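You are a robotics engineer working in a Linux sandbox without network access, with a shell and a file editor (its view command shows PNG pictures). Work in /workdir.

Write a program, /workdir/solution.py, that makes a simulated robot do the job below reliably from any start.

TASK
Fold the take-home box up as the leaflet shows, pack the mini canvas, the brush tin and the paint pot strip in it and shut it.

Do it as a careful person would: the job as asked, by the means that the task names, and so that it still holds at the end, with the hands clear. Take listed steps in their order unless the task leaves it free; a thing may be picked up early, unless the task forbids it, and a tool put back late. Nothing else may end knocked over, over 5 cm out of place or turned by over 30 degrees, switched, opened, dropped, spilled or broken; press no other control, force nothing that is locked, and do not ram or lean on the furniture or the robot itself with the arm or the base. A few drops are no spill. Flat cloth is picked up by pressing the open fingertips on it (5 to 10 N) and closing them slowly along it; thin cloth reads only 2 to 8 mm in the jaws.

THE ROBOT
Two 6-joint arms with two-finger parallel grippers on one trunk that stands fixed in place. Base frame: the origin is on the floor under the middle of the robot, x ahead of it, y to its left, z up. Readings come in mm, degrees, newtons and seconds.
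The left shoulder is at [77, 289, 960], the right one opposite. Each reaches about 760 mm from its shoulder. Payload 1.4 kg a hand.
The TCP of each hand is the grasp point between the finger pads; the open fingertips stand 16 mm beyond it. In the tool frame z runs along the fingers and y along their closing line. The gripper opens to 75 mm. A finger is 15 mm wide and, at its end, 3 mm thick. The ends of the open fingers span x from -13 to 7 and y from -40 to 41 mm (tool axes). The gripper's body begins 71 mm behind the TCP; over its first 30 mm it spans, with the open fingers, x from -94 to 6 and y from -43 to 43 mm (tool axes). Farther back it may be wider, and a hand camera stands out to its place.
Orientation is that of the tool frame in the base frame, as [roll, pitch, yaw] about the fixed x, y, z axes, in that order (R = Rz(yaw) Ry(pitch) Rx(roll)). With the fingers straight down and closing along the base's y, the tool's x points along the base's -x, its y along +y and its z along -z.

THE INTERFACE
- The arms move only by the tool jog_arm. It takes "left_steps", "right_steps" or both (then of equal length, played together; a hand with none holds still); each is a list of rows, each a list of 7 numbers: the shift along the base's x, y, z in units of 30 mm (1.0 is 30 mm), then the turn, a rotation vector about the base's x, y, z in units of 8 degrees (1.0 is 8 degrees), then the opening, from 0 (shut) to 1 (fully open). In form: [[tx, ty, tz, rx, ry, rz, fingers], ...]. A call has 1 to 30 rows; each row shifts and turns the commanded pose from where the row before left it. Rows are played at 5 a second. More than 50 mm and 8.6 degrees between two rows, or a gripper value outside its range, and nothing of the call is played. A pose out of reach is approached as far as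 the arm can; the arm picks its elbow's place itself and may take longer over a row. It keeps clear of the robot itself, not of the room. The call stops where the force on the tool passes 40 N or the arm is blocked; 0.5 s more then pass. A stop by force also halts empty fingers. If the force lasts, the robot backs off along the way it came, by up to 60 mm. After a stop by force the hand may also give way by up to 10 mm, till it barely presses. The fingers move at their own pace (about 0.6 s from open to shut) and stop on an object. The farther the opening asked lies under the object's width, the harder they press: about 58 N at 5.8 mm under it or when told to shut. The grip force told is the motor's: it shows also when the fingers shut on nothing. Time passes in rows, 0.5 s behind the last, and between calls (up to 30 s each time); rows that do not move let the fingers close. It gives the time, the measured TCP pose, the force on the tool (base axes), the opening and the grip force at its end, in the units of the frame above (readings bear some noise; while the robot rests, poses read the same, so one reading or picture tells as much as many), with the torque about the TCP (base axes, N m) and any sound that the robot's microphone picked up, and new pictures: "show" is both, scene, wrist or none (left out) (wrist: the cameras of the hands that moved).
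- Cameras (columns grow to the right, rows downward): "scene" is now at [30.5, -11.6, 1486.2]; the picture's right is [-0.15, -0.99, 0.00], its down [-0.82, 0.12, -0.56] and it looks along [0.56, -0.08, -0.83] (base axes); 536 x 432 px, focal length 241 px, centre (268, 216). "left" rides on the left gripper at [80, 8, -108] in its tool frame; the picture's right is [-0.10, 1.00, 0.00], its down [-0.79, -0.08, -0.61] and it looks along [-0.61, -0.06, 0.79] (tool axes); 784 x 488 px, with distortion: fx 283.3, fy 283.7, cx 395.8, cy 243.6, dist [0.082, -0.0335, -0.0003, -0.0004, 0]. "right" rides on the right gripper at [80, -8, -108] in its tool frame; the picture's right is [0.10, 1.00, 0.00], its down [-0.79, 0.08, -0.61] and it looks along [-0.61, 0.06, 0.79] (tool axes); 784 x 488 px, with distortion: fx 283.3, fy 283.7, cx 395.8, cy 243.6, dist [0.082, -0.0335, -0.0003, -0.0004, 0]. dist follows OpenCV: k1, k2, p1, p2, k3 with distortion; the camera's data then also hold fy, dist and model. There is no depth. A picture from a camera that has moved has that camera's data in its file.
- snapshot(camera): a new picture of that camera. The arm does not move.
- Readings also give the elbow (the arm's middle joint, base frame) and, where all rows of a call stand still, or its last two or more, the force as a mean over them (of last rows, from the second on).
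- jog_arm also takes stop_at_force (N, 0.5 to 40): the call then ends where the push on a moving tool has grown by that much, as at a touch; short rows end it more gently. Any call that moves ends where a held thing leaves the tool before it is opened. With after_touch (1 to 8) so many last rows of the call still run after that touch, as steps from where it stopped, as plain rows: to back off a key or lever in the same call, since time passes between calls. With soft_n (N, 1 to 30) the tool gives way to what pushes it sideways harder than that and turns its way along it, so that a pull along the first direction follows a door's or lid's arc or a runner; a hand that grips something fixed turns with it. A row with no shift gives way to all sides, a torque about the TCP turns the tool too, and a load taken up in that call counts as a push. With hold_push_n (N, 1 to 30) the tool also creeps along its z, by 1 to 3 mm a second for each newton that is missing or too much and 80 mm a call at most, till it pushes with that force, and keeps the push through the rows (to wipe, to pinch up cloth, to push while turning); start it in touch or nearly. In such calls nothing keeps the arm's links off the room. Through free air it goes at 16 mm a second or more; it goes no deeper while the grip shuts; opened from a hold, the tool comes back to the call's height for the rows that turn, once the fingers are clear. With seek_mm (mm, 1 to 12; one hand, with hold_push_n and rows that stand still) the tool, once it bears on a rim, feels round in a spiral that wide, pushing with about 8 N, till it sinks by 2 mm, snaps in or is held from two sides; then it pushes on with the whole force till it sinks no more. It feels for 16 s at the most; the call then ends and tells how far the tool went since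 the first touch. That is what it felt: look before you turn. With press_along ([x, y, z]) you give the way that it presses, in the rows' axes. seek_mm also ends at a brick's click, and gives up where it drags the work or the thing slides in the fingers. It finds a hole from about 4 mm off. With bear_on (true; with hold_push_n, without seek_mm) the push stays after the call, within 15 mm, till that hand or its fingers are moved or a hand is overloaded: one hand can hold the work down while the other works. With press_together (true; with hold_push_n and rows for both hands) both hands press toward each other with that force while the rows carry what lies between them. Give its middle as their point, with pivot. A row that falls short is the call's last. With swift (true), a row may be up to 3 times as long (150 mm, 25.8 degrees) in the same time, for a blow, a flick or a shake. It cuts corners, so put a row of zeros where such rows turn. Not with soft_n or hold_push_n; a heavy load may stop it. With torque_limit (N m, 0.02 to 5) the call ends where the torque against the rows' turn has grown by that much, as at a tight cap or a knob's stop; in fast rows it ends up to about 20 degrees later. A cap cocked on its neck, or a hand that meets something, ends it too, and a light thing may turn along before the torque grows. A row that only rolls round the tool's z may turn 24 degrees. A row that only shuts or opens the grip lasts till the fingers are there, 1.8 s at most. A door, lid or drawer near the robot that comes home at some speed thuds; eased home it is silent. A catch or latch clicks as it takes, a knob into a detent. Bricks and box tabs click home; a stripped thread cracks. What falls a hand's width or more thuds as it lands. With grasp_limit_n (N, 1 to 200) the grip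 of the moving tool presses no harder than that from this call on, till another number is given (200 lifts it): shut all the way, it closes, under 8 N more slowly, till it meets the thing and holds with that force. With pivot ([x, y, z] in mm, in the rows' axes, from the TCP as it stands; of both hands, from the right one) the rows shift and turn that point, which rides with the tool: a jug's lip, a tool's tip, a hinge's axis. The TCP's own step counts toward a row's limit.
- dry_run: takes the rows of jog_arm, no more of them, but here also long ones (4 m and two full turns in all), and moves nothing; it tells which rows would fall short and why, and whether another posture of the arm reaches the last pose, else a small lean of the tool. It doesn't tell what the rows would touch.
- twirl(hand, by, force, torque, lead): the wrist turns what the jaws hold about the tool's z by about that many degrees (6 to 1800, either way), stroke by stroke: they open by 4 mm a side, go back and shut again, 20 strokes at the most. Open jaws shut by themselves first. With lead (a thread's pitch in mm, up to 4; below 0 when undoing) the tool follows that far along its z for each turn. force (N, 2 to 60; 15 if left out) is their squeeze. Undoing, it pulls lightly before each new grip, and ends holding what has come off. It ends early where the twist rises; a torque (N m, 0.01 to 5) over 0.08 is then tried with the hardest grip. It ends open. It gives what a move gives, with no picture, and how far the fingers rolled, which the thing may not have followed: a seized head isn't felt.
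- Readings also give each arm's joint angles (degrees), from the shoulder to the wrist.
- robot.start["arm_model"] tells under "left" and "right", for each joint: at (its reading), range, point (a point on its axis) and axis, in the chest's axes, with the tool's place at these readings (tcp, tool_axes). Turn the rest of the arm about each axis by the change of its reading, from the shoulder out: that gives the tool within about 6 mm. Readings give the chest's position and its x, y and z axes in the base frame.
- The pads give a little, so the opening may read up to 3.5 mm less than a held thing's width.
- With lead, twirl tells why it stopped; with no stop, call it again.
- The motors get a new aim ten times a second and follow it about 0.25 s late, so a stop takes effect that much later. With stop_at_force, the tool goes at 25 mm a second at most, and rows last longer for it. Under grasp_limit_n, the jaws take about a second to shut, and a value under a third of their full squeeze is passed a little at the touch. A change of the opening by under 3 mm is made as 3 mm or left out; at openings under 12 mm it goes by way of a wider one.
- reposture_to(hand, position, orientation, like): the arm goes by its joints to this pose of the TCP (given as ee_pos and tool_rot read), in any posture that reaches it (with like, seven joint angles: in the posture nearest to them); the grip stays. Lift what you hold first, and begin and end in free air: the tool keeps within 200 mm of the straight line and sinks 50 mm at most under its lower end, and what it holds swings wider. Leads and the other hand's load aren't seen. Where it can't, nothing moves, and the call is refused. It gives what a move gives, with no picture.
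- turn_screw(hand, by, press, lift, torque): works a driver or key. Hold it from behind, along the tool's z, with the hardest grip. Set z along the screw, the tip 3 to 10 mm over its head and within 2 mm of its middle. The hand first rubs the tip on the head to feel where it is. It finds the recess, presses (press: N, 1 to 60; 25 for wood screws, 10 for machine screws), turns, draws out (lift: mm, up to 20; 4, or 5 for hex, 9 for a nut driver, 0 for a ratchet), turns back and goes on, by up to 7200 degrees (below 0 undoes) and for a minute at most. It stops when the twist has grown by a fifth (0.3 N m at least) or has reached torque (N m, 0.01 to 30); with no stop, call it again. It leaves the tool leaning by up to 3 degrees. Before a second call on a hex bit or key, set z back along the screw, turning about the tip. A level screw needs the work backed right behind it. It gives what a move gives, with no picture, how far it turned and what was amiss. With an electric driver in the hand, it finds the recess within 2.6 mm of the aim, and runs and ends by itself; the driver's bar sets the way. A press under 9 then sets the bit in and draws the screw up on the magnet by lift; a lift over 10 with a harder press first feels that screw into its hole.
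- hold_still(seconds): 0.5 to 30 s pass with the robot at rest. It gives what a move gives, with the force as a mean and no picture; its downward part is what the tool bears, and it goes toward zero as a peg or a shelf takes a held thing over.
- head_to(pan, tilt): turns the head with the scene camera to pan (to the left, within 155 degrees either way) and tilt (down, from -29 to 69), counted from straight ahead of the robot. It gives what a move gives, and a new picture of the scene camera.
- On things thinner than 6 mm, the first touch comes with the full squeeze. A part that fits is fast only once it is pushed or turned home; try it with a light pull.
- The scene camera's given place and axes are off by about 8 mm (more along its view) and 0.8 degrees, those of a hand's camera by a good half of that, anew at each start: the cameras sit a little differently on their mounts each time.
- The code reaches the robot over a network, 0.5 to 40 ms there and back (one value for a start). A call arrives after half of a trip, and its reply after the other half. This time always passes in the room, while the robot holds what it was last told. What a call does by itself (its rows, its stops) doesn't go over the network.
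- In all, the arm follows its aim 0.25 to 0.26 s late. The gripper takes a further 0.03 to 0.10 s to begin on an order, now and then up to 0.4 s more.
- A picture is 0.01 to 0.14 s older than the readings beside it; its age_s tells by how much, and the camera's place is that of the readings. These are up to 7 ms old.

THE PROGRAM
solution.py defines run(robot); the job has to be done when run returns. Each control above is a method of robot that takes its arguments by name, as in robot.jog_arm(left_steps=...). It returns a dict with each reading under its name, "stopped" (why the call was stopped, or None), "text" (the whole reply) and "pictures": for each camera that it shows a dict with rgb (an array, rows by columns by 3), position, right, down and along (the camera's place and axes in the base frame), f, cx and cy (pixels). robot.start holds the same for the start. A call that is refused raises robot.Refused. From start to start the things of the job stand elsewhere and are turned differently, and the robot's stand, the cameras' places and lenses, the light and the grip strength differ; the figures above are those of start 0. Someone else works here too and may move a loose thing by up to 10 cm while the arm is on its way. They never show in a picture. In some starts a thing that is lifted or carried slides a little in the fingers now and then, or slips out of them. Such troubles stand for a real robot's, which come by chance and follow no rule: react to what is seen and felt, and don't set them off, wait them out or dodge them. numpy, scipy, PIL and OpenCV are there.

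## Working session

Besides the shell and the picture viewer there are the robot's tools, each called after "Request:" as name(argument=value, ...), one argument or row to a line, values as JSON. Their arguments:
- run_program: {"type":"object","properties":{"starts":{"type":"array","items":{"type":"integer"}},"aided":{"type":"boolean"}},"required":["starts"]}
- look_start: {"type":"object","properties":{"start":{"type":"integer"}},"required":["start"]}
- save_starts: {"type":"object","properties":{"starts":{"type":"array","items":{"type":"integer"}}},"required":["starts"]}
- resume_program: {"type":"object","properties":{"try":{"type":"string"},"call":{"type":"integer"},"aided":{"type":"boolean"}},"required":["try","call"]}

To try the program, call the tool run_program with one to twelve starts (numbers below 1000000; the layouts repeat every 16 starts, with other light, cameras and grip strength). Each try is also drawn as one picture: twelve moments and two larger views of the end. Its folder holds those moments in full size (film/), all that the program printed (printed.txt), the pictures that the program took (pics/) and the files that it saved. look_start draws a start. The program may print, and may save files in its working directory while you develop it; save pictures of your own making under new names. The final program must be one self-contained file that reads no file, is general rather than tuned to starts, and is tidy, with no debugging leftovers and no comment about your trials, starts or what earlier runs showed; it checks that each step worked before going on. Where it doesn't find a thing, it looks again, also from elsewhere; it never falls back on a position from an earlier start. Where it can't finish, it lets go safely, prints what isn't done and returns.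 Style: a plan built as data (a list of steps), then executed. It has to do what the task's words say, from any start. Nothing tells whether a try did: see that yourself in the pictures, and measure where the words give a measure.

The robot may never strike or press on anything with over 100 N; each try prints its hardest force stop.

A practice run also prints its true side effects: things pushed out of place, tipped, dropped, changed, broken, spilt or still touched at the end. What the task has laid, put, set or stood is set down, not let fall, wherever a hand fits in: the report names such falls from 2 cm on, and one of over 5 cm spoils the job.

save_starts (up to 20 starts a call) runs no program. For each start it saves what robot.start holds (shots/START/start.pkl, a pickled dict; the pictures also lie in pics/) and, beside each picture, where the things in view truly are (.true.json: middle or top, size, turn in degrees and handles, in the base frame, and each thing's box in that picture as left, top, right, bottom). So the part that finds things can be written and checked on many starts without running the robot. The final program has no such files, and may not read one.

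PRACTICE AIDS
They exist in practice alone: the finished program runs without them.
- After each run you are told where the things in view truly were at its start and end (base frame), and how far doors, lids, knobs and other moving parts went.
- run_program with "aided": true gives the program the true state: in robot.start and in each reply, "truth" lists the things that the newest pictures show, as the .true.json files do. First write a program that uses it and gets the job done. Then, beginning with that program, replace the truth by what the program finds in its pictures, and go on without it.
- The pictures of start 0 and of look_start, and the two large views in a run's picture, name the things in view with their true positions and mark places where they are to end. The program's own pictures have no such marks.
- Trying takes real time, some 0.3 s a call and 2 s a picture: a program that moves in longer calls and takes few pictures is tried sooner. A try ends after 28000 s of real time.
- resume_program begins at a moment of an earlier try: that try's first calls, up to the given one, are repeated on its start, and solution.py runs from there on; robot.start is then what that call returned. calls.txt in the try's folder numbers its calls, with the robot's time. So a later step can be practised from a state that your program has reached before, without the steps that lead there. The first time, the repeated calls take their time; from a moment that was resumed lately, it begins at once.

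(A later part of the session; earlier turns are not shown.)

```bash
cd /workdir/src; cat const.py job1.py
```

```text
WORK_Y, WORK_YAW = -160.0, 182.0
# Where the hands look at the flat blank from: place in its frame, outward tilt, roll.
SIGHTINGS = {
    'right': [((20, 100, 100), 10, 0), ((60, 0, 90), 25, 70), ((20, 30, 90), 15, -70), ((60, 160, 90), -10, 0)],
    'left': [((30, -20, 110), 0, -30), ((20, -70, 100), 15, -90), ((60, -70, 90), 5, 30), ((70, -130, 90), 0, -30)],
}

HEAD_TURNS = ((-20, 52), (0, 60), (-35, 48), (-12, 56))
PACK_Y = -90.0
# Panels that are creased against the table: a point on the hinge, way out from it, width, and places along it for the fingers.
FLAPS = {
    'sideN': ((86.4, 0), (1, 0), 53.3, (0, -55, 55)), 'sideF': ((-86.4, 0), (-1, 0), 53.3, (0, 55)),
    'wingN': ((82.5, 240), (1, 0), 43.5, (0, 30)), 'wingF': ((-82.5, 240), (-1, 0), 43.5, (0, -25)),
    'flap': ((0, 316), (0, 1), 45.0, (0,)),
}
# Where the box lies for that: its best x, its least x, and how far it keeps in from the table's edge.
STATIONS = {'sideF': (390, 362, 62), 'sideN': (408, 390, 114), 'flap': (388, 350, 62), 'wingF': (392, 368, 62), 'wingN': (408, 388, 114)}
PRESS = 20.0
# Where the things go in the box (x in its frame).
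SLOTS = {'brush tin': 10.0, 'mini canvas': -40.0, 'paint pot strip': 51.0}
# Ways to grip a thing, the plainest first: askew to it, pitched along it, rolled, the hand's way round.
GRIPS = sorted(product((0, 15, -15, 30, -30, 45, -45), (0, 8, -8, 15, -15, 22, -22, 30, -30, 37, -37), (0, 8, -8), (0, 180)),
               key=lambda g: 0.7 * abs(g[0]) + abs(g[1]) + 2 * abs(g[2]))
CLOSING = (60, 50, 40, 30, 22, 15, 8, 0, 0, 0, 0)
def sin(deg):
    return np.sin(np.radians(deg))

def cos(deg):
    return np.cos(np.radians(deg))

def lean(deg, toward):
    """The fingers' direction when they are tilted from straight down so as to point that way."""
    return sin(deg) * unit([*toward, 0]) - cos(deg) * Z

def waypoint(tip, R, opening=None, pushes=(), twist=(0, 0, 0)):
    """A waypoint from the place between the fingertips and the (point, force) pairs that the hand is to exert."""
    p = np.array(tip, float) - R @ TIP
    force = sum((np.array(f, float) for _, f in pushes), np.zeros(3))
    moment = sum((np.cross(at - p, f) for at, f in pushes), np.array(twist, float))
    return p, R, opening, np.r_[force, moment]

class Worker:
    """Keeps track of the box and brings the hands to it."""

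    def __init__(self, rig):
        self.rig = rig
        self.box = None
        self.busy, self.held, self.loose = set(), None, {}
        self.head_error = np.zeros(6)
        self.items, self.misses = {}, 0
        self.near, self.back, self.end = None, 765, None

    def pose(self, *args, **more):
        """A waypoint given in the box's frame."""
        p, R, opening, wrench = waypoint(*args, **more)
        Q = self.box.R
        return self.box.t + Q @ p, Q @ R, opening, np.r_[Q @ wrench[:3], Q @ wrench[3:]]

    def here(self, h):
        arm = self.rig.arm[h]
        return arm.true(arm.goal, 0 * arm.goal)

    def easiest(self, h, plan, choices):
        """The first of the choices whose waypoints the arm reaches with room to spare."""
        slacks = []
        for choice in choices:
            way = plan(choice)
            p, R = way[0][:2]
            slacks.append(self.rig.arm[h].slack([(np.r_[p[:2], max(p[2], TABLE + 95)], R)] + way[::max(1, len(way) // 4)] + way[-1:]))
            if slacks[-1] > 6:
                break
        if max(slacks) < 3: print('   tight', h, np.argmax(slacks), round(max(slacks)))  # DEV
        return choices[int(np.argmax(slacks))]

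    def rise(self, *hands, height=110):
        """Lifts hands straight up; one that is stretched out too far for that goes the rest of the way by its shoulder."""
        for h in hands:
            arm, (p, R) = self.rig.arm[h], self.here(h)
            if p[2] < TABLE + height + 10:
                ups = [(np.r_[p[:2], z], Q) for z in np.linspace(TABLE + height + 16, p[2], 4)[:3] for Q in (R, tool(-Z, R[:, 0]))]
                up = next((up for up in ups if arm.slack([between((p, R), up, s) for s in (0.25, 0.5, 0.75, 1)], arm.goal) > 2), None)
                if up is not None:
                    self.rig.move({h: [up]})
                path = [arm.goal]
                while arm.true(path[-1])[0][2] < TABLE + height + 10:
                    path.append(path[-1] - [0, 2.5, 0, 0, 0, 0])
                if path[1:]:
                    self.rig.play({h: [(q, arm.opening, np.zeros(6)) for q in path[1:]]})

    def send(self, goals, within=25):
        """Takes hands up from the work and through the air to these poses."""
        goals = {h: g for h, g in goals.items() if np.linalg.norm(self.here(h)[0] - g[0]) > within}
        if goals:
            self.rise(*goals, height=max(110, self.box_height() + 15))
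            self.rig.swing(goals)
            self.busy -= set(goals)

    def box_height(self):
        return 0 if self.box is None else max(self.box.point(n, [0, y, 0])[2] for n, y in (('flap', 361), ('flap', 316), ('inner', -203), ('top', -148)))

    def park(self, *hands):
        self.send({h: (np.array([290.0, 400 if h == 'left' else -440, 930]), DOWN, 75) for h in hands})

    def watch(self, *hands):
        goals = {}
        for h in hands:
            x, y = self.box.place[:2]
            p = np.array([min(x - 80, 380), max(y + 230, 40), 960] if h == 'left' else [min(x - 50, 410), y - 70, 975])
            p[2] = max(p[2], TABLE + self.box_height() + 50)
            turns = [tool(lean(k, (0, -1) if h == 'left' else (1, 1)), -X) for k in (0, 8, 16, 24)]
            goals[h] = (p, self.easiest(h, lambda R: [(p, R)], turns), 75)
        self.send(goals)

    def leaning(self, h, at):
        """Fingers down, but pointing outward as far as the distance from the arm's base asks."""
        out = at[:2] - self.rig.arm[h].kin.point[0][:2]
        return tool(lean(np.interp(np.linalg.norm(out), [180, 270, 410, 560, 650], [-25, 0, 0, 27, 50]), out), [*-out, 0])

    def view(self, name, doubt=None):
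        cam = self.rig.picture(name)
        if name == 'scene':
            cam.nudge(self.head_error)
            for arm in self.rig.arm.values():
                arm.hide(cam)
        doubt = doubt or ((0.02, 0.2) if name == 'scene' else (1.2, 4.0) if name in self.busy else (0.8, 3.0))
        return View(cam, np.array([450, -100, TABLE]) if self.box is None else self.box.t, doubt)

    def track(self, views, loose, span):
        """Fits the box to some pictures; loose gives the ranges of the hinges that may have moved."""
        box, loose = Box(*self.box.place, self.box.angle), dict(loose)
        known = ~on_panels([n for name in loose for n in carried(name)])
        box.place += search_place(box, views, known, span, span / 3.5)
        fit = Fit(box, views)
        fit.refine((6, 4), known)
        for chain in (('front', 'inner'), ('back', 'lid')):
            if set(chain) <= set(loose):
                box.angle.update(search_angles(box, views, {name: loose[name] for name in chain}, 7.5))
                loose.update({name: (box.angle[name] - 10, box.angle[name] + 10) for name in chain})
        for name in HINGES:
            if name in loose:
                fit.loosen(name, *loose[name])
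        fit.refine((4, 3))
        for name in HINGES:
            if name not in ('top', 'back') and name not in self.fast() and (loose or self.bent_ones()) and fit.unexplained(name):
                self.tell(f'unexplained {name} {box.angle[name]:.0f}')
                fit.loosen(name, *((0, 102) if name in FLAPS else (max(-10, box.angle[name] - 25), min(102, box.angle[name] + 20))))
                fit.refine((3,))
        fit.refine((2,))
        box.angle.update(self.fast())
        return fit

    def fast(self):
        """The hinges that the tabs hold, once these have clicked."""
        return dict.fromkeys(('front', 'top', 'inner', 'sideN', 'sideF', 'fearN', 'fearF'), 89.5) if self.rig.clicks >= 2 else {}

    def look(self, *hands, **loose):
        """Finds the box afresh with the head's camera and the hands'; a free hand looks from where it is and from above."""
        self.box.angle.update(self.fast())
        close = [self.view(h) for h in hands if loose and h not in self.busy and self.rig.arm[h].tip()[2] < TABLE + 125]
        for attempt in range(3):
            self.watch(*[h for h in hands if h not in self.busy])
            views = [self.view(name) for name in (*hands, 'scene')] + close
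            for span in (30, 120):
                fit = self.track(deepcopy(views), loose, span)
                if fit.hits.sum() > 70 and np.average(fit.share, weights=fit.hits / (fit.share + 0.01) + 1) > 0.6 - 0.05 * attempt:
                    self.box, self.loose = fit.box, {}
                    for k, h in enumerate(hands):
                        if fit.share[k] > 0.6 and h not in self.busy:
                            self.rig.arm[h].learn(fit.views[k].cam, fit.camera_spread(k))
                    self.tell('look', fit=fit)
                    return
                self.tell(f'poor {span}', fit=fit)
            hands, close, loose = HANDS, [], {**self.bent_ones(), **loose}
        raise Trouble('the box is not to be seen')

    def glance(self, h, **loose):
        """Takes in a slide of the box with a hand staying where it is; gives the angle of the hinge that may have moved."""
        fit = self.track([self.view(h, (0.5, 1.0)), self.view('scene', (0.1, 2.0))], loose, 30)
        self.tell('glance', fit=fit)
        if fit.hits[0] < 30 or fit.share[0] < 0.5:
            raise Trouble('the box is not where it was')
        self.box.place = fit.box.place
        self.box.angle.update({name: fit.box.angle[name] for name in loose})
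        return next((fit.box.angle[name] for name in loose), None)

    def bent_ones(self):
        return {name: (a - 25, min(a + 20, 135 if name == 'inner' else 102)) for name, a in self.box.angle.items() if a > 8 and name != 'top' and name not in self.fast()}

    def register(self, h, view, rough=False):
        """Learns where a hand truly is from its picture of the box; tells whether the picture showed the box as expected."""
        fits = []
        for height in (0, -25, 25, -45) if rough else (0,):
            box, trial = Box(*self.box.place, self.box.angle), deepcopy(view)
            if rough:
                trial.cam.nudge(np.r_[0, 0, 0, height * Z])
                *shift, turn = search_place(box, [trial], True, 60, 12)
                arm = trial.cam.pivot - box.t
                trial.cam.nudge(np.r_[0, 0, -turn, rot(Z, -turn) @ (arm - [*shift, 0]) - arm])
            fits.append(Fit(box, [trial], (0.1, 0.1, 0.03)))
            fits[-1].refine((20, 14, 10, 6, 4, 3, 2) if rough else (8, 6, 4, 3, 2))
            if fits[-1].share[0] > 0.8:
                break
        fit = max(fits, key=lambda fit: fit.share[0])
        good = fit.hits[0] > 20 and fit.share[0] > 0.55
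        self.tell('aim' if good else 'poor aim', h=h, fit=fit)
        if good:
            self.rig.arm[h].learn(fit.views[0].cam, fit.camera_spread(0))
        return good or fit.hits[0] < 20 * fit.share[0]

    def approach(self, h, goal, opening=75, clear=70, gap=8, check=True):
        """Brings a hand to rest just over a waypoint, after a look from on high that the box is still there."""
        p, R = goal[:2]
        clear += max(0, max(-(part @ R[2]).min() for part in hand_parts(opening)) - 16)
        arm = self.rig.arm[h]
        here, inward = arm.true(), unit((arm.kin.point[0] - p) * [1, 1, 0])
        if np.linalg.norm(here[0] - p) > 60 or np.linalg.norm(rotvec(R @ here[1].T)) > 35:
            self.rise(h, height=clear)
            overs = [np.r_[p[:2], max(p[2] + gap, TABLE + clear + 16)] + k * inward for k in range(0, 30, 4)]
            self.rig.swing({h: (next((over for over in overs if arm.slack([(over, R)]) > 1), overs[0]), R, opening)})
        if check and not self.register(h, self.view(h, (1.0, 3.0))):
            self.confirm()
        self.busy.add(h)
        self.rig.go(h, p + gap * Z, R, opening, settle=5)

    def confirm(self):
        """Makes sure with the head's camera that nobody has moved the box."""
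        fit = self.track([self.view('scene')], {}, 30)
        if fit.hits[0] > 30 and (fit.share[0] < 0.45 or np.linalg.norm(fit.box.t - self.box.t) > 7):
            raise Trouble('the box has moved')

    def holds(self, h, width):
        """Whether the fingers have shut on something of about this width."""
        return max(0.8, 0.6 * width - 2) < self.rig.arm[h].gap < 1.15 * width + 4

    def lift_off(self, h):
        self.rise(h, height=72)
        self.busy.discard(h)

    def let_go(self, h, opening=44, back=0):
        """Takes the push off a hand, opens it and lifts it clear."""
        p, R = self.here(h)
        opening = min(75, max(opening, self.rig.arm[h].opening))
        self.rig.move({h: [(p, R)] + [(p, R, opening)] * 4 + [(p - back * R[:, 2], R)]}, grasp_limit_n=200)
        self.lift_off(h)

    def free_hands(self):
        for h in sorted(self.busy, reverse=True):
            self.let_go(h, self.rig.arm[h].gap + 15 if self.rig.arm[h].gap > 0.8 else 0)

    def start_over(self):
        """Frees both hands after some trouble and looks how things stand."""
        self.free_hands()
        self.park('left')
        if self.box is not None:
            self.look('right', **{**self.bent_ones(), **self.loose})

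    def survey(self):
        """Finds the blank, the things to pack and the free part of the table."""
        self.park(*HANDS)
        for pan, tilt in HEAD_TURNS:
            view = self.view('scene', (0.5, 10.0))
            box = find_blank(view)
            if box is not None:
                fit = Fit(box, [view])
                fit.refine((12, 8, 5, 3, 3))
                if fit.share[0] > 0.6:
                    break
            self.rig.take(self.rig.robot.head_to(pan=pan, tilt=tilt))
        else:
            raise Trouble('no flat blank is to be seen')
        self.box, self.head_error = box, self.head_error + fit.moved[-6:]
        self.find_items(view, ITEMS)
        self.near, self.back, self.end = find_table(view, box, self.items)
        self.tell(f'table {self.near} {self.back} {self.end}', fit=fit)

    def find_items(self, view, names):
        for name in names:
            place = find_item(view, name, back=self.back)
            for p in ([330, 150, 990], [420, 300, 960], [330, 0, 990]):
                if place is None:
                    self.send({'left': (np.array(p, float), tool(lean(12, (1, -0.5)), -X), 75)})
                    place = find_item(self.view('left'), name, back=self.back)
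            if place is None:
                raise Trouble(f'the {name} is not to be seen')
            self.items[name] = place

    def find_fingers(self, h):
        """Learns where a hand's camera sits from where the open fingertips show in its pictures."""
        arm, cam = self.rig.arm[h], self.rig.picture(h)
        cam.rgb = arm.backdrop = np.maximum(arm.backdrop, cam.rgb)
< truncated lines 291-301 >
...(h, (4.0, 12.0)), rough=True) or not self.rig.arm[h].seen:
                raise Trouble(f'the {h} hand does not see the blank')

    def calibrate(self, h):
        """Looks at the flat blank from several postures, to learn the arm's errors."""
        arm = self.rig.arm[h]
        self.park('left' if h == 'right' else 'right')
        for k, (at, tilt, roll) in enumerate(SIGHTINGS[h]):
            p = self.box.t + self.box.R @ at
            R = self.easiest(h, lambda R: [(p, R)], [rot(np.cross(self.leaning(h, p)[:, 0], -Z), -t) @ self.leaning(h, p) @ rot(Z, roll) for t in (tilt, 0, 10)])
            self.rise(h)
            self.rig.swing({h: (p, R, 75)})
            view = self.view(h, (2.5, 8.0))
            self.register(h, view, rough=k < 2)
            arm.backdrop = np.maximum(arm.backdrop, view.cam.rgb)
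        self.find_fingers(h)
        arm.refit()
        arm.refit()

    def touch_down(self, ways):
        """Presses fingertips on something whose height is known, and takes in how far each arm's model is off in height."""
        for _ in range(3):
            self.rig.move({h: way + way[-1:] * 2 for h, way in ways.items()}, speed=5)
            errors = {h: (way[-1][0] + way[-1][1] @ TIP - self.rig.arm[h].tip())[2] for h, way in ways.items()}
            if max(errors.values()) < 4:
                break
            self.tell(f'sunk {np.round(list(errors.values()))}')
            for h, error in errors.items():
                self.rig.arm[h].fix[5] += np.clip(error, 0, 12)
            ways = {h: way[-1:] for h, way in ways.items()}

    def shove(self, paths, opening, press, turning=True, check=True):
        """Presses fingertips on something flat and slides it; paths: hand -> points for its tips."""
        ways = {}
        for h, path in paths.items():
            farthest = max(path, key=lambda p: np.linalg.norm((p - self.rig.arm[h].kin.point[0])[:2]))
            turns = [self.leaning(h, p if turning else farthest) for p in path]
            pulls = [0.45 * unit(b - a + 1e-6) - Z for a, b in zip(path, path[1:])]
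            ways[h] = [waypoint(path[0], turns[0], None, [(path[0], -press * k * Z)]) for k in (0, 1)]
            ways[h] += [waypoint(p, R, None, [(p, press * f)]) for p, R, f in zip(path, turns, pulls[:1] + pulls)]
            self.approach(h, ways[h][0], opening, check=check)
        self.touch_down({h: way[:2] for h, way in ways.items()})
        self.rig.move({h: way[2:] for h, way in ways.items()}, speed=12)
        ends = {h: way[-1] for h, way in ways.items()}
        for _ in range(3):
            lags = {h: (paths[h][-1] - self.rig.arm[h].tip()) * [1, 1, 0] for h in paths}
            if max(np.linalg.norm(lag) for lag in lags.values()) < 5:
                break
            self.tell(f'lag {np.round(list(lags.values()))[:, :2].ravel()}')
            ends = {h: (p + np.clip(lags[h], -15, 15), *rest) for h, (p, *rest) in ends.items()}
            self.rig.move({h: [end] * 2 for h, end in ends.items()}, speed=8)
        self.rig.move({h: [waypoint(self.rig.arm[h].tip(), end[1])] for h, end in ends.items()}, speed=12)
        self.rise(*paths, height=70)
        self.busy -= set(paths)

    def lies_at(self, x, y, least, spare=0):
        """Whether the box lies straight, and no farther off than x nor nearer than the least."""
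        return least - spare < self.box.place[0] < x + 12 + spare and (np.abs(self.box.place[1:] - [y, WORK_YAW]) < [16 + spare, 7.5 + spare / 3]).all()

    def station(self, best=400, least=380, margin=100):
        """How far off the box is to lie (on the table, clear of what stands behind, else at the best x), and how near it may."""
        x = max(self.near + margin, min(best, self.back - 172))
        return x, min(x - 11, max(least, self.near + margin - 11))

    def front_place(self):
        """Where the box is to lie while its front is folded: the farther off, the more to the left."""
        x, least = self.station(385, 368, 62)
        return x, WORK_Y + 22 + 0.8 * max(0, x - 385), least

    def panel_place(self, name):
        """Where the box is to lie while a panel is creased, so that the right arm is neither cramped nor stretched out."""
        x, least = self.station(*STATIONS[name])
        if name.startswith('side'):
            return x, WORK_Y - 2.5 * max(0, self.station(*STATIONS['sideF'])[0] - 395), least
        return x, min(self.front_place()[1], x - 600 if name == 'wingN' else 0), least

    def place(self, x, y, least):
        """Slides the box to a place: with both hands if it has to turn as well, else with the right alone."""
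        for _ in range(4):
            if self.lies_at(x, y, least):
                return
            self.free_hands()
            self.park('left')
            start, goal = self.box.place, np.array([x, y, WORK_YAW])
            front = np.array([15, -150 if self.box.angle['front'] < 10 else -35, CARD])
            if abs(start[2] - WORK_YAW) >= 6 and np.linalg.norm((self.box.t + self.box.R @ front - self.rig.arm['left'].kin.point[0])[:2]) < 620:
                boxes = [Box(*p) for p in np.linspace(start, goal, int(max(np.abs(goal - start) / [10, 10, 2])) + 2)]
                self.shove({h: [b.t + b.R @ at for b in boxes] for h, at in (('right', [0, 160, CARD]), ('left', front))}, 0, 8)
                self.park('left')
            else:
                goal[2] = start[2]
                self.shove({'right': [b.t + b.R @ [0, 20, CARD] for b in (self.box, Box(*goal))]}, 75, 10, turning=False)
            self.box.place = goal
            self.look('right')
        if not self.lies_at(x, y, least, 8):
            raise Trouble('the box does not slide to its place')

    def lay_straight(self):
        self.place(*self.panel_place('sideF'))
        fit = Fit(self.box, [self.view('scene', (0.3, 4.0))])
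        fit.refine((4, 3, 2))
        self.head_error = self.head_error + fit.moved[-6:]

class Handler(Worker):
    """Moves the things that are to be packed."""

    def in_tub(self, place):
        return self.box.angle['front'] > 70 and np.abs((np.r_[place[:2], TABLE] - self.box.t) @ self.box.R).max() < 86

    def grasp(self, name, place, grip, opening=None, raised=0.0, press=0.0):
        """A waypoint with the fingers on either side of a thing."""
        skew, pitch, roll, flip = grip
        R = rot(Z, place[2] + skew + flip) @ rot(Y, pitch) @ rot(X, roll) @ DOWN
        height = CARD * self.in_tub(place) + 5.5 + 5 * abs(sin(pitch)) + ITEMS[name][1] / 2 * abs(sin(roll))
        tip = np.r_[place[:2], TABLE + height + raised] + (11 - height) * np.r_[R[:2, 2], 0]
        return waypoint(tip, R, opening, [(tip, -press * Z)])

    def span(self, name, place, grip):
        """How wide the fingers open for a grip."""
        return ITEMS[name][1] / cos(grip[0]) + 18 * abs(sin(grip[0])) / cos(grip[0]) + (10 if self.in_tub(place) else 22)

    def can_grasp(self, h, name, place, grip):
        """Whether a hand reaches a thing so, without meeting the tub's walls."""
        way, opening = [self.grasp(name, place, grip, raised=z) for z in (70, 0)], self.span(name, place, grip)
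        points = (np.vstack([finger_points(opening) + TIP, HAND_HULL]) @ way[1][1].T + way[1][0] - self.box.t) @ self.box.R
        walls = np.abs(points[points[:, 2] < 56, :2] - [0, 3]).max(1) - (87 if self.in_tub(place) else 97)
        clear = (walls < 0).all() if self.in_tub(place) else (walls > 0).all() or self.box.angle['front'] < 70
        return opening <= 75 and clear and self.rig.arm[h].slack(way) > 3

    def find_grip(self, h, name, goals):
        """A grip for a thing and the first of the goals that it can be carried to with that grip, or None."""
        start, fits = tuple(self.items[name]), cache(lambda place, grip: self.can_grasp(h, name, place, grip))
        for goal, grip in product(goals, GRIPS):
            if fits(start, grip) and fits(tuple(goal), (0, *grip[1:])):
                ends = self.grasp(name, start, grip, raised=68), self.grasp(name, goal, (0, *grip[1:]), raised=68)
                if self.rig.arm[h].slack([between(*ends, s) for s in np.linspace(0, 1, 7)]) > 2:
                    return grip, goal
        return None

    def sight(self, h, name, place, grip):
        """Finds a thing with a hand's camera, near where it is thought to be, or else anywhere."""
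        if self.in_tub(place):
            self.look(h)
            found = find_item(self.view(h), name, place, 60, CARD)
        else:
            self.send({h: self.grasp(name, place, grip, 75, raised=70)}, within=0)
            found = find_item(self.view(h), name, place)
        self.tell(f'sight {name} {None if found is None else found - place}')
        if found is None:
            self.park(*HANDS)
            self.find_items(self.view('scene'), [name])
        else:
            along = rot(Z, place[2])[:, 0]
            vague = abs(grip[1]) > 15 and len(self.rig.arm[h].seen) < 5
            found -= vague * np.clip((found - place) @ along, -50, 50) * 0.8 * along
            self.items[name] = found + [0, 0, 180 * np.round((place[2] - found[2]) / 180)]
        return found is not None and (np.abs(self.items[name] - place) < [20, 20, 10]).all()

    def carry(self, h, name, goals):
        """Picks a thing up and sets it down at the first of the goals that the hand can do; tells whether there was one."""
        for _ in range(3):
            found = self.find_grip(h, name, goals)
            if found is None:
                return False
            self.park(*set(HANDS) - {h})
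            if self.in_tub(found[1]) and not self.in_tub(self.items[name]):
                self.look(h)
            if self.sight(h, name, self.items[name], found[0]):
                break
        (grip, goal), start = found, self.items[name]
        held, opening, over = (0, *grip[1:]), self.span(name, start, grip), 68 if self.in_tub(goal) else 26
        self.tell(f'carry {h} {grip} to {np.round(goal)}', item=name)
        self.send({h: self.grasp(name, start, grip, opening, 70)}, within=50)
        self.busy.add(h)
        self.rig.move({h: [self.grasp(name, start, grip, opening, z) for z in (60, 22)]}, settle=1)
        self.rig.move({h: [self.grasp(name, start, grip)]}, speed=8, settle=1)
        self.rig.move({h: [self.grasp(name, start, grip, 0)] * 10}, grasp_limit_n=25)
        self.tell('grip', h)
        way = [self.grasp(name, start, grip, raised=over), self.grasp(name, goal, held, raised=over)]
        went = self.holds(h, ITEMS[name][1]) and self.rig.move({h: way[:1]}, speed=12) and self.rig.move({h: way[1:]}, speed=20, settle=1)
        if went and self.holds(h, ITEMS[name][1]):
            self.items[name], grip = self.set_down(h, name, np.array(goal, float), held), held
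        self.let_go(h, self.rig.arm[h].gap + 8)
        self.sight(h, name, self.items[name], grip)
        self.tell('left it', item=name)
        return True

    def set_down(self, h, name, goal, grip):
        """Lowers a thing till it stands; where it lands on its neighbour in the tub, tries nearer to the wall. Gives its place."""
        outward = self.box.R[:, 0] * np.sign((goal - self.box.place)[:2] @ self.box.R[:2, 0])
        for aside in (0, 3, 6):
            place = goal + aside * outward
            low = self.grasp(name, place, grip, press=2)
            self.rig.move({h: [self.grasp(name, place, grip, raised=z) for z in (24, 6)]}, speed=10, settle=1)
            self.rig.move({h: [low] * 3}, speed=4)
            self.tell('down', h)
            if not self.in_tub(goal) or self.rig.arm[h].true()[0][2] < low[0][2] + 6:
                break
        return place

    def shift(self, name, wish, least_y, facing=None):
        """The left hand takes a thing to a free place near the wished one, if need be pointing it at something."""
        start, base = self.items[name], self.rig.arm['left'].kin.point[0][:2]
        yaw = start[2] if facing is None else np.degrees(np.arctan2(*(wish - facing)[::-1]))
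        if np.linalg.norm(start[:2] - base) > 585 or not self.carry('left', name, self.free_spots(name, wish, least_y, yaw)):
            self.drag(name, 80 * unit(base - start[:2]))

    def drag(self, name, by):
        """Slides a thing that lies too far out for a grip; the fingertips aim at its far part, since they take it along from behind it too."""
        start = self.items[name]
        top = np.r_[start[:2], TABLE + ITEMS[name][2] + 2]
        h = min(HANDS, key=lambda h: np.linalg.norm(top - self.rig.arm[h].kin.point[0]))
        out, beyond = unit((top - self.rig.arm[h].kin.point[0])[:2]), (16, 32, 4, 44)[self.misses % 4]
        self.park(*HANDS)
        self.approach(h, waypoint(top, self.leaning(h, top)), gap=55, check=False)
        found = find_item(self.view(h), name, start, 40)
        if found is not None:
            off = found[:2] - top[:2]
            top[:2] += off - 0.6 * (off @ out) * out
        self.shove({h: [top + np.r_[beyond * out, 0], top + np.r_[by, 0]]}, 14, 6, check=False)
        self.park(h)
        self.find_items(self.view('scene'), [name])
        self.misses += np.linalg.norm((self.items[name] - start)[:2]) < 15
        self.tell(f'dragged {h} {beyond}', item=name)

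    def free_spots(self, name, wish, least_y, yaw):
        """Places for a thing on the free part of the table and clear of the other things, the nearest to the wish first."""
        spots = np.mgrid[self.near + 40:self.back - 60:10, least_y:max(self.end - 40, least_y + 90):10].reshape(2, -1).T
        reach = np.linalg.norm(spots - self.rig.arm['left'].kin.point[0][:2], axis=1)
        found = []
        for turn in (0, 25, -25, 50, -50, 90):
            corners = spots[:, None] + outline(name, (0, 0, yaw + turn))
            out = np.maximum([self.near + 22, least_y] - corners, corners - [self.back - 45, self.end - 22]).max((1, 2))
            tight = np.max([30 - apart(corners, outline(other, self.items[other])) for other in set(self.items) - {name}], 0)
            cost = np.linalg.norm(spots - wish, axis=1) + abs(turn) + 2 * np.maximum(0, abs(reach - 350) - 100) + 25 * np.maximum(0, np.maximum(out, tight))
            for _ in range(4):
                k = cost.argmin()
                found += [(cost[k], *spots[k], yaw + turn + flip) for flip in (0, 180)]
                cost[np.linalg.norm(spots - spots[k], axis=1) < 35] = np.inf
        found.sort()
        return [spot for cost, *spot in found if cost < found[0][0] + 200]

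    def in_the_way(self):
        reach = {name: outline(name, place)[:, 1].min() for name, place in self.items.items()}
        return sorted((name for name in reach if reach[name] < self.front_place()[1] + 255), key=lambda name: -self.items[name][1])

    def make_room(self):
        """Takes the things that lie where the front is to be folded farther to the left."""
        for name in self.in_the_way():
            self.shift(name, self.items[name][:2], self.front_place()[1] + 268)
```

```bash
cd /workdir/src; cat job2.py
```

```text
def overbend(rest):
    """How far a crease has to be bent so that it springs back to this angle."""
    return 22 + (rest - 6) / 0.61

def springback(angle):
    """The angle to which a crease springs back from this one."""
    return 0.61 * (angle - 22) + 6

class Folder(Handler):
    """Folds the blank into an open tub."""

    def roller(self, name, along, side):
        """Waypoints for a hand with one fingertip on the card, d inside a crease, tilted about that tip."""
        out = np.array([*FLAPS[name][1], 0.0])
        axis = np.cross(out, Z)
        hinge = np.array([*FLAPS[name][0], CARD]) + along * np.abs(axis)

        def at(d, tilt, gap, opening, press, twist=0.0, pull=0.0, raised=0.0):
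            inner = hinge - d * out + (2.5 * max(sin(tilt), 0) + raised) * Z
            Q = rot(axis, tilt)
            return self.pose(inner + Q @ out * gap / 2, Q @ tool(-Z, side * axis), opening, [(inner, -press * Z - pull * out)], axis * twist)
        return at

    def bring(self, name):
        """Lays the box where the right hand can work on a panel."""
        self.free_hands()
        self.park('left')
        self.place(*self.panel_place(name))

    def most_tilt(self, at, d, tilts):
        """The first of these tilts that the right arm can reach, and the room that its joints keep then."""
        for tilt in tilts:
            slack = self.rig.arm['right'].slack([at(d, -3, 60, 60, 0), at(d, tilt, 50, 50, 0), at(d, tilt, 15, 15, 0)])
            if slack > 3:
                break
        return tilt, slack

    def stance(self, name, d, tilts):
        """Where along a panel the right hand works best, and how far it can tilt there."""
        options = []
        for along, side in product(FLAPS[name][3], (1, -1)):
            at = self.roller(name, along, side)
            tilt, slack = self.most_tilt(at, d, tilts)
            reach = np.linalg.norm((at(d, 0, 60, 60, 0)[0] - self.rig.arm['right'].kin.point[0])[:2])
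            options.append((tilt + min(slack, 10) - max(0, 275 - reach, (reach - 440) / 3) - abs(along) / 30, tilt, along, side))
        _, tilt, along, side = max(options)
        self.tell(f'stroke {name} from {self.box.angle[name]:.0f}: {tilt} {along} {side} score {_ - tilt:.0f}')
        return self.roller(name, along, side), tilt

    def tilt(self):
        return np.degrees(np.arccos(min(1, -self.here('right')[1][2, 2])))

    def untilt(self, at, d, tilt, gap, wide):
        """Opens the fingers and stands the hand upright again, with the inner fingertip still on the card."""
        for _ in range(3):
            opening = [at(d, tilt, g, min(g + 8, wide), 8) for g in np.linspace(min(gap + 4, wide), wide, 4)]
            if self.rig.move({'right': opening + [at(d, t, wide, wide, 8) for t in np.linspace(tilt, 0, 6)]}, speed=10, grasp_limit_n=200):
                return
            tilt, gap = self.tilt(), self.rig.arm['right'].gap
        raise Trouble('the hand is stuck on the card')

    def pinch(self, name, at, tilt, bias):
        """Pinches a flat panel between its edge and its crease and tips it up; tells whether it came."""
        h, w, arm = 'right', FLAPS[name][2], self.rig.arm['right']

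        def astride(gap, opening, press):
            return at((gap - w) / 2, bias, gap, opening, press, -press * gap / 2)

        def tipped(t):
            return at(-3, t, w - 4, w - 8.5, np.interp(t, [18, 45], [PRESS, 11]), np.clip(40 + 18 * t, -150, 400), 1)

        self.rig.move({h: [astride(w + 16, w + 16, 0), astride(w + 16, None, 10), astride(w + 4, w + 3, 10), astride(w + 4, None, PRESS)]}, speed=6, grasp_limit_n=35)
        self.rig.move({h: [at(-4, bias, w - 4, w - 5, PRESS, -PRESS * (w - 4) / 2)] * 3 + [at(-4, bias, w - 4, None, PRESS, -170)] * 2})
        self.tell(f'landed {bias} w{arm.gap - w:.1f}', h)
        way = [at(-4, bias, w - 4, w - 8.5, PRESS, -150)] + [tipped(t) for t in np.linspace(bias + 2, 25, 10)]
        came = self.rig.move({h: way}, speed=6, grasp_limit_n=18) and arm.squeeze > 5
        self.tell(f'tipped {came} w{arm.gap - w:.1f}', h, peek=True)
        if came:
            self.rig.move({h: [tipped(t) for t in np.linspace(28, tilt, 9)]}, speed=8)
            self.tell(f'top w{arm.gap - w:.1f}', h, peek=True)
            self.rig.wait(2)
        self.untilt(at, 0, tilt if came else 25, w, w + 10)
        return came

    def ratchet(self, name, at, tilt, rest, aim):
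        """With one fingertip in the crease, the other finger takes the raised edge along; gives the angle that it reached."""
        h, w, arm = 'right', FLAPS[name][2], self.rig.arm['right']

        def gap_at(off):
            return w * cos(min(off, 90)) + 2.5

        gap = gap_at(min(rest, aim - tilt))
        self.rig.move({h: [at(2, 0, arm.opening, None, 11)] + [at(1, 0, gap, max(0, gap - 6), 13)] * 5}, speed=8, grasp_limit_n=14)
        gap = min(arm.gap, gap + 6)
        self.tell(f'caught {rest:.0f}', h)
        tilts = np.linspace(4, tilt, 14)
        for _ in range(3):
            went = self.rig.move({h: [at(1, t, gap, None, 12, min(400, 40 + 14 * t)) for t in tilts]}, speed=10)
            if not self.rig.slipped():
                break
            gap, tilts = arm.gap, tilts[tilts >= min(self.tilt(), tilt)]
        self.tell('tilted', h, peek=True)
        while went and arm.gap > gap_at(aim - tilt) + 2:
            gap = arm.gap
            less = max(gap_at(aim - tilt), gap - 7)
            went = self.rig.move({h: [at(1, tilt, less, max(0, less - 2), 12, 400)] * 3}, speed=8, grasp_limit_n=24)
            went = (went or self.rig.slipped()) and arm.gap < gap - 2
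        reached = self.tilt() - 2 + np.degrees(np.arccos(np.clip((arm.gap - 2.5) / w, 0, 1)))
        self.rig.wait(2.5)
        self.tell(f'reached {reached:.0f}', h, peek=True)
        self.untilt(at, 1, tilt, arm.gap, w + 10)
        return reached

    def roll(self, name, at, start, aim):
        """One fingertip holds the card down well inside the crease while the other finger rolls the raised panel over."""
        h, w, arm = 'right', FLAPS[name][2], self.rig.arm['right']
        d = min(w - 5, 64 - w * cos(start))
        tilt, _ = self.most_tilt(at, d, (44, 40, 35, 30, 25, 20))
        height = min(w * sin(start), w * sin(66) - d * sin(tilt))

        def rolled(phi):
            off = np.degrees(np.arcsin((height + d * sin(phi)) / w))
            return phi + off, min(75, w * cos(off) + d * cos(phi) + 1.4 * sin(off))

        gap = rolled(0)[1]
        way = [at(d, 0, 75, 75, 0, raised=5), at(d, 0, 75, 75, 0), at(d, 0, 75, 75, PRESS)] + [at(d, 0, gap, gap - 4, PRESS, 0, 2.5)] * 5
        for phi in np.linspace(4, tilt, 13):
            angle, gap = rolled(phi)
            way.append(at(d, phi, gap, gap - 3, PRESS, np.clip(60 + 15 * (angle - start), 0, 280), 5))
        went = self.rig.move({h: way}, speed=8, grasp_limit_n=9) and angle - tilt > 45
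        self.tell(f'rolled {tilt} d{d:.0f} to {angle:.0f} g{gap:.0f}', h, peek=True)
        over = min(aim - tilt - 90, np.degrees(np.arcsin(max(0, d * cos(tilt) - 4) / w)))
        last = d * cos(tilt) - w * sin(over) + 1.4 if over < 0 else (1.4 + d * cos(tilt + over) - 3.3 * sin(tilt + over)) / cos(over)
        while went and arm.gap > last:
            gap = arm.gap
            less = max(last, gap - 5)
            went = self.rig.move({h: [at(d, tilt, less, max(0, less - 3), PRESS, 280, 5 * min(1, less / 25))] * 3}, speed=8) and arm.gap < gap - 2
        self.rig.wait(2.5)
        self.tell(f'closed g{last:.0f}', h, peek=True)
        self.untilt(at, d, tilt, arm.gap, 75)
        self.rig.move({h: [at(d, 0, 75, 75, 0, raised=8)]}, speed=8, settle=1)

    def crease(self, name, rest):
        """The right hand bends a side, a wing or the flap up against the table, stroke by stroke."""
        self.bring(name)
        h, wide, angle = 'right', FLAPS[name][2] + 16, self.box.angle[name]
        at, tilt = self.stance(name, 0, (56, 50, 44, 40, 35, 30))
        self.loose = {name: (0, 102)}
        self.approach(h, at(8 if angle < 13 else 4, -2, wide, wide, 0), wide, gap=5)
        for bias in (-2.5, -3.2, -1.6, -2.8) if angle < 13 else ():
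            if self.pinch(name, at, tilt, bias):
                angle = self.box.angle[name] = springback(tilt + 4)
                break
            self.rig.move({h: [at(8, -2, wide, wide, 0, raised=8)]}, speed=8, settle=1)
            angle = self.glance(h, **{name: (0, 35)})
            if angle >= 13 or not self.lies_at(*self.panel_place(name), 3):
                break
        for _ in range(4):
            if not 13 <= angle < min(rest, springback(tilt + 88) if tilt >= 50 else rest) - 6:
                break
            if tilt >= 50:
                angle = self.box.angle[name] = springback(self.ratchet(name, at, tilt, angle, min(overbend(rest), tilt + 90)))
            else:
                self.roll(name, at, angle, overbend(rest))
                angle = self.glance(h, **{name: (angle - 5, 95)})
        self.rig.move({h: [self.here(h)]}, speed=8)
        self.lift_off(h)
        self.look(h, **{name: (0, min(angle + 22, 97))})

    def fold_over(self, name, rest):
        """One fingertip holds the lid down while the other turns a standing wing over till it lies almost flat on it."""
        self.bring(name)
        h, start = 'right', self.box.angle[name]
        d = min(52, 66 - FLAPS[name][2] * cos(start))
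        at, tilt = self.stance(name, d, (39, 35, 31, 27, 23))
        r = d * sin(tilt) + 2

        def over(angle):
            x, z = d + r * cos(angle) + 1.4 * sin(angle), r * sin(angle) - 1.4 * cos(angle) - 2.5
            gap, push = min(75, np.hypot(x, z)), np.interp(angle, [start - 15, 140], [0, 330 / r])
            return at(d, np.degrees(np.arctan2(z, x)), gap, gap - 1.5, 17, push * (d * cos(angle) + r), 3 * sin(angle))

        self.loose = {name: (0, 104)}
        self.approach(h, at(d, 0, 75, 75, 0), 75, gap=5)
        self.rig.move({h: [at(d, 0, 75, 75, 0), at(d, 0, 75, 75, 17), at(d, 10, 75, 75, 17)]}, speed=6, grasp_limit_n=200)
        for angles in np.split(np.linspace(min(start, 80) - 15, overbend(rest), 15), 3):
            self.rig.move({h: [over(a) for a in np.repeat(angles, 2)]}, speed=6)
            self.tell(f'over {angles[-1]:.0f}', h, peek=True)
        self.rig.wait(3.5)
        self.untilt(at, d, 16, self.rig.arm[h].gap, 75)
        self.rig.move({h: [at(d - 5, 0, 75, 75, 0, raised=4)]}, speed=8)
        self.lift_off(h)
        self.box.angle[name] = rest - 3
        self.look(h, **self.loose)

    def turn_ear(self, at, start, aim, rest, sag):
        """The right hand grips an ear and bends it; at(angle, opening, torque, outward) gives its waypoints. Tells whether it held."""
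        h = 'right'
        self.approach(h, at(start, out=sag), 70, clear=72, gap=0)
        self.rig.move({h: [at(start, g, out=sag * g / 70) for g in CLOSING]}, grasp_limit_n=200)
        self.tell('grip', h)
        went = self.holds(h, CARD) and self.rig.move({h: [at(a, 0, 170 * min(1, (a - start) / 21)) for a in np.linspace(start, aim, 20)]}, speed=10, settle=1)
        if went:
            self.tell('top', h)
            self.rig.wait(3)
            self.rig.move({h: [at(a) for a in np.linspace(aim, rest, 6)]}, speed=15)
        self.let_go(h, 26)
        return went

    def hold(self, h, at, tilt, press):
        """Presses the flat card down with the shut fingers, leaning away from the other hand."""
        tip, toward = np.array([*at, CARD + 1]), 1 if h == 'left' else -1
        R = self.easiest(h, lambda R: [self.pose(tip, R)], [rot(Y, k) @ tool(lean(t, (0, toward)), X) for t in (tilt, tilt + 10) for k in (0, 10, 20, 30)])
        self.approach(h, self.pose(tip, R), 0, clear=80)
        self.touch_down({h: [self.pose(tip, R), self.pose(tip, R, None, [(tip, -press * Z)])]})
        self.tell('hold', h)

    def steady(self, x):
        """The left hand grips a side wall of the tub near the front and holds the tub down by it."""
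        h, tip = 'left', np.array([x, -60, 40.0])
        R = self.easiest(h, lambda R: [self.pose(tip, R)], [rot(Y, k) @ tool(lean(44, (0, 1)), -Y) for k in (0, 6, 12)])
        self.approach(h, self.pose(tip, R), 44, clear=72, gap=0)
        self.rig.move({h: [self.pose(tip, R, g) for g in CLOSING if g < 44]}, grasp_limit_n=20)
        self.rig.move({h: [self.pose(tip, R, None, [(tip, -8 * Z)])]}, grasp_limit_n=20)
        self.tell('steady', h)

    def secure(self, x):
        """Has the left hand hold the box, on the side that x tells."""
        formed = self.box.angle['front'] > 70
        if 'left' not in self.busy or self.held != (x, formed):
            self.free_hands()
            best, least = self.station(395, 372, 100 if formed else 84)
            self.place(best, self.box.place[1] if formed else WORK_Y - 2 * max(0, best - 400), least)
            self.park('right')
            if formed:
                self.steady(86.4 * x)
            else:
                self.hold('left', (55 * x, -188), 42, 18)
            self.held = (x, formed)

    def tuck(self, name, rest):
        """Grips an ear from above and turns it inward, far enough that it springs back to its place."""
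        h, sx, sy, side = 'right', (1 if name[-1] == 'N' else -1), (1 if name[0] == 'b' else -1), 'side' + name[-1]
        self.secure(-sx if sy < 0 or self.box.angle['front'] > 70 else 1)
        start, aim, sag = self.box.angle[name], overbend(rest) - 3, max(0, 53 * cos(self.box.angle[side]) - 16)

        def at(grip, angle, opening=0, torque=0, out=0):
            facing, tilt, ahead = grip
            Q, t = frames({side: 89, name: max(angle, ahead)})[name]
            tip = Q @ [sx * 117, sy * (128 + 10 * facing), CARD / 2] + t
            R = Q @ tool([-sx * cos(tilt), sy * sin(tilt), 0], facing * sy * Y)
            return self.pose(tip + out * sx * X, R, opening, twist=torque * sx * sy * Z)

        grips = [(facing, tilt, ahead) for tilt in (0, -12, 12) for ahead in (0, 12, 24) for facing in (-1, 1)]
        grip = self.easiest(h, lambda g: [at(g, a, out=sag * (a == start)) for a in np.linspace(start, aim, 5)], grips)
        self.loose = {name: (-10, 120)}
        went = self.turn_ear(partial(at, grip), start, aim, rest, sag)
        self.box.angle[name] = rest if went else start
        self.look(h, **{name: (rest - 30, rest + 20) if went else (-10, 120)})

    def prop(self):
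        """The right hand lifts the blank by a side wall, so that the left fingers can go under the end of the front."""
        def at(side, facing, opening, raised=0):
            S = rot(X, -raised)
            tip = self.box.point(side, [FLAPS[side][1][0] * 116, 10, CARD / 2], **{side: 88})
            return self.pose(S @ (tip - 361 * Y) + 361 * Y, S @ tool(-Z, facing * Y), opening)

        grip = self.easiest('right', lambda g: [at(*g, 0)], list(product(('sideN', 'sideF'), (1, -1))))
        under = [self.pose([18, y, 14], tool(lean(58, (0, 1)), X)) for y in (-228, -183)]
        self.approach('left', under[0], 0, clear=50, gap=2)
        self.approach('right', at(*grip, 50), 50, clear=72, gap=0)
        self.rig.move({'right': [at(*grip, g) for g in CLOSING if g < 50]}, grasp_limit_n=200)
        if not (self.holds('right', CARD) and self.rig.move({'right': [at(*grip, 0, 3.5)]}, speed=8, settle=1)):
            raise Trouble('the blank does not come up')
        self.tell('lifted', 'right')
        self.rig.move({'left': under[1:]}, speed=8, settle=1)
        self.tell('under', 'left')
        self.rig.move({'right': [at(*grip, 0, 2.5)]}, speed=8)
        self.let_go('right', 30)

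    def bend_top(self):
        """Creases the wall top, with the front wall held flat."""
        h, R = 'left', tool(lean(58, (0, 1)), X)

        def lift(top):
            Q, t = frames({'top': top})['inner']
            flat = np.array([18, -186, 0.0])
            local = flat + finger_points(0) @ R.T @ Q
            tip = Q @ (flat - local[inside(PANELS['inner'][3], local), 2].max() * Z) + t
            return self.pose(np.maximum(tip, [-999, -999, 12]), R, 0)

        self.free_hands()
        self.park(h)
        self.place(*self.front_place())
        self.prop()
        self.look('right', front=(0, 0))
        self.hold('right', (22, -124), 14, 18)
        self.rig.follow(h, [lift(a) for a in np.linspace(28, 88, 7)], 10, tries=2)
        self.tell('up', h)
        self.rig.wait(3)
        self.rig.move({h: [lift(a) for a in (70, 50, 30)]}, speed=15)
        self.let_go('right', 0)
        self.box.angle.update(front=0, inner=1)
        self.look('right', top=(0, 90))

    def raise_front(self):
        """The left fingers push the front wall upright while the right hand holds the bottom down."""
        h, R = 'left', tool(lean(58, (0, 1)), X)

        def lift(front, out):
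            return self.pose(np.maximum(self.box.point('front', [18, -91.6 - out, -4], front=front), [-99, -999, 9]), R, 0)

        self.hold('right', (18, 20), 22, 22)
        if h not in self.busy:
            self.approach(h, lift(0, 100), 0, clear=90, gap=4)
        path = ((0, 68), (4, 62), (9, 58), (15, 54), (24, 50), (34, 48), (45, 46), (56, 45), (67, 45), (77, 45), (84, 45), (90, 45))
        self.rig.follow(h, [lift(*point) for point in path], 10, tries=2)
        self.tell('up', h)

    def straddle(self, curl, push, inward, opened=1.0):
        """One left finger outside the upright front wall, the other on the inner wall, which is rolled over by so much."""
        top = min(curl, 92)
        upper = self.box.point('inner', [18, -188, -1], front=90, top=top, inner=curl - top)
        lower = self.box.point('front', [18, -127, -1], front=90)
        lower[2] = min(lower[2], upper[2] - 11)
        Q, gap = rot(X, min(np.degrees(np.arctan2(*(upper - lower)[:0:-1])), 58)), opened * np.linalg.norm(upper - lower)
        pushes = [(upper, push * np.array([0, cos(curl), -sin(curl)])), (lower, (inward - push * cos(curl)) * Y)]
        return self.pose(lower + gap / 2 * Q @ Y, Q @ tool(-Z, X), gap, pushes)

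    def lay_over(self):
        """Lays the wall top and the inner wall lightly on the front ears."""
        self.rig.move({'left': [self.straddle(42, 0, 4.5, opened) for opened in (0.2, 0.4, 0.6, 0.8, 1, 1, 1)]}, speed=8, grasp_limit_n=200)
        self.tell('open', 'left', peek=True)
        for stage in ((60, 1.5, 3.5), (75, 3.5, 1.5), (88, 5, 1)):
            self.rig.move({'left': [self.straddle(*stage)] * 4}, speed=8)
            self.tell(f'curl {stage[0]}', 'left', peek=True)

    def stand_side(self, x, press):
        """The right hand grips a side wall and stands it upright, which takes its front ear down under the wall top."""
        h = 'right'

        def at(grip, out=0, opening=None, load=0):
            tip = np.array([x * (86.4 + out), grip[0], 33])
            return self.pose(tip, tool(lean(grip[1], (0, -1)), Y), opening, [(tip, -load * press * Z)], -load * 150 * x * Y)

        grip = self.easiest(h, lambda g: [at(g)], [(42, 25), (48, 18)] + [(55, 8), (58, 0), (40, -10)] * (x > 0))
        self.approach(h, at(grip, 7), 50, clear=74, gap=0, check=False)
        self.rig.move({h: [at(grip, g / 7, g) for g in CLOSING if g < 50] + [at(grip, load=1)] * 3}, grasp_limit_n=30)
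        self.tell(f'side {x} {grip}', h, peek=True)

    def roll_down(self):
        """Pushes the inner wall down behind the ears; tells whether it went."""
        h, tip = 'left', self.rig.arm['left'].tip
        for curl, push in ((100, 8), (108, 11), (114, 14), (116, 18), (118, 22), (118, 25)):
            if tip()[2] > TABLE + 27:
                self.rig.move({h: [self.straddle(curl, push, 3)] * 4}, speed=6)
                self.tell(f'curl {curl}', h, peek=True)
        if tip()[2] > TABLE + 38:
            return False
        self.rig.move({h: [self.astride(-78, 20, 36, 5)] * 3 + [self.astride(-80, 16, 27, 6, -3)] * 5}, speed=6)
        self.tell('low', h, peek=True)
        return tip()[2] < TABLE + 34

    def astride(self, y, z, opening, press=0, tilt=0, rock=0):
        """The left fingers on either side of the front wall."""
        tip = np.array([18, y, z])
        return self.pose(tip, rot(X, tilt) @ rot(Y, rock) @ tool(-Z, X), opening, [(tip, -press * Z)])

    def iron(self):
        """Squeezes the double wall till its tabs stand over their slots, then strokes it downward to drive them in."""
        h, arm, at = 'left', self.rig.arm['left'], self.astride

        def rocking(z, opening, press, tilt):
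            return [at(-88, z, opening, press, tilt, rock) for rock in (5, -5, 5, -5, 0) for _ in range(2)]

        for _ in range(3):
            for y, gap in ((-83, 22), (-85, 17), (-86, 12), (-87, 0)):
                if gap < arm.gap:
                    self.rig.move({h: [at(y, 14, gap, 3)] * 4}, speed=6, grasp_limit_n=200)
            self.tell('shut', h, peek=True)
            for tilt in (6, 0, 6, 0):
                if arm.gap > 10.5:
                    self.rig.move({h: rocking(13, 0, 8, tilt)}, speed=10)
                    self.tell(f'rocked {tilt}', h, peek=True)
            if not self.fast():
                self.rig.move({h: rocking(12, 0, 19, -2)}, speed=10)
                self.tell('hard', h, peek=True)
            if not self.fast():
                self.rig.move({h: rocking(10, arm.gap, 19, -1)}, speed=10)
                self.tell('ironed', h, peek=True)
            self.rig.move({h: [at(-88, min(arm.tip()[2] - TABLE, 16), None)] * 3}, speed=6)
            if self.fast():
                return
            self.rig.move({h: [at(-87, 12, arm.gap + 5)] * 3 + [at(-87, 16, None)] * 2}, speed=6)
            self.tell('again', h, peek=True)

    def bear_down(self):
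        """Lays the edges of the open left fingers over the front wall and presses on its top."""
        h, R, tip = 'left', tool(lean(58, (0, 1)), -Y), np.array([0, -77, 53.0])
        self.approach(h, self.pose(tip + 6 * Z, R), 75, clear=80, gap=4)
        for press in (0, 14, 22):
            if not self.fast():
                self.rig.move({h: [self.pose(tip, R, None, [(np.array([0, -85, 56]), -press * Z)])] * 3}, speed=6)
                self.tell(f'bear {press}', h, peek=True)
        self.let_go(h)

    def roll_front(self):
        """Raises the front wall and rolls it over the ears; tells whether the left fingers then stand astride it."""
        if 'left' not in self.busy:
            self.place(*self.front_place())
        self.raise_front()
        self.box.angle.update(front=55)
        self.lay_over()
        self.let_go('right', 0)
        self.stand_side(1, 2)
        self.let_go('right', 40)
        self.tell('nudged', 'left', peek=True)
        self.stand_side(-1, 6)
        self.ck('u')  # DEV
        rolled = self.roll_down()
        self.let_go('right', 40, back=50)
        self.park('right')
        self.tell('alone', 'left', peek=True)
        return rolled

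    def bestride(self):
        """Brings the left fingers down astride a front wall that is rolled over already."""
        self.park('right')
        self.approach('left', self.astride(-84, 66, 36), 36, clear=80, gap=0)
        self.rig.move({'left': [self.astride(-84, 15, 36, 2)]}, speed=8)
        self.tell('astride', 'left', peek=True)
        return self.rig.arm['left'].tip()[2] < TABLE + 34

    def close_front(self):
        """Folds the front wall over the ears and clicks its tabs home."""
        self.loose = dict(front=(0, 98), inner=(0, 135))
        rolled = self.bestride() if self.box.angle['front'] > 78 else self.roll_front()
        if rolled:
            self.iron()
        self.let_go('left', 34)
        self.park('left')
        if self.fast():
            return self.look('right')
        self.box.angle.update(dict(front=80, top=50, inner=110, sideN=82, sideF=82) if rolled else dict(front=55, top=45, inner=20))
        self.look('right', front=(30, 98), inner=(0, 135))
        if self.box.angle['front'] > 78 and not self.fast():
            self.park('right')
            self.bear_down()
            self.park('left')
            self.look('right', **({} if self.fast() else dict(front=(30, 98), inner=(0, 135))))
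```

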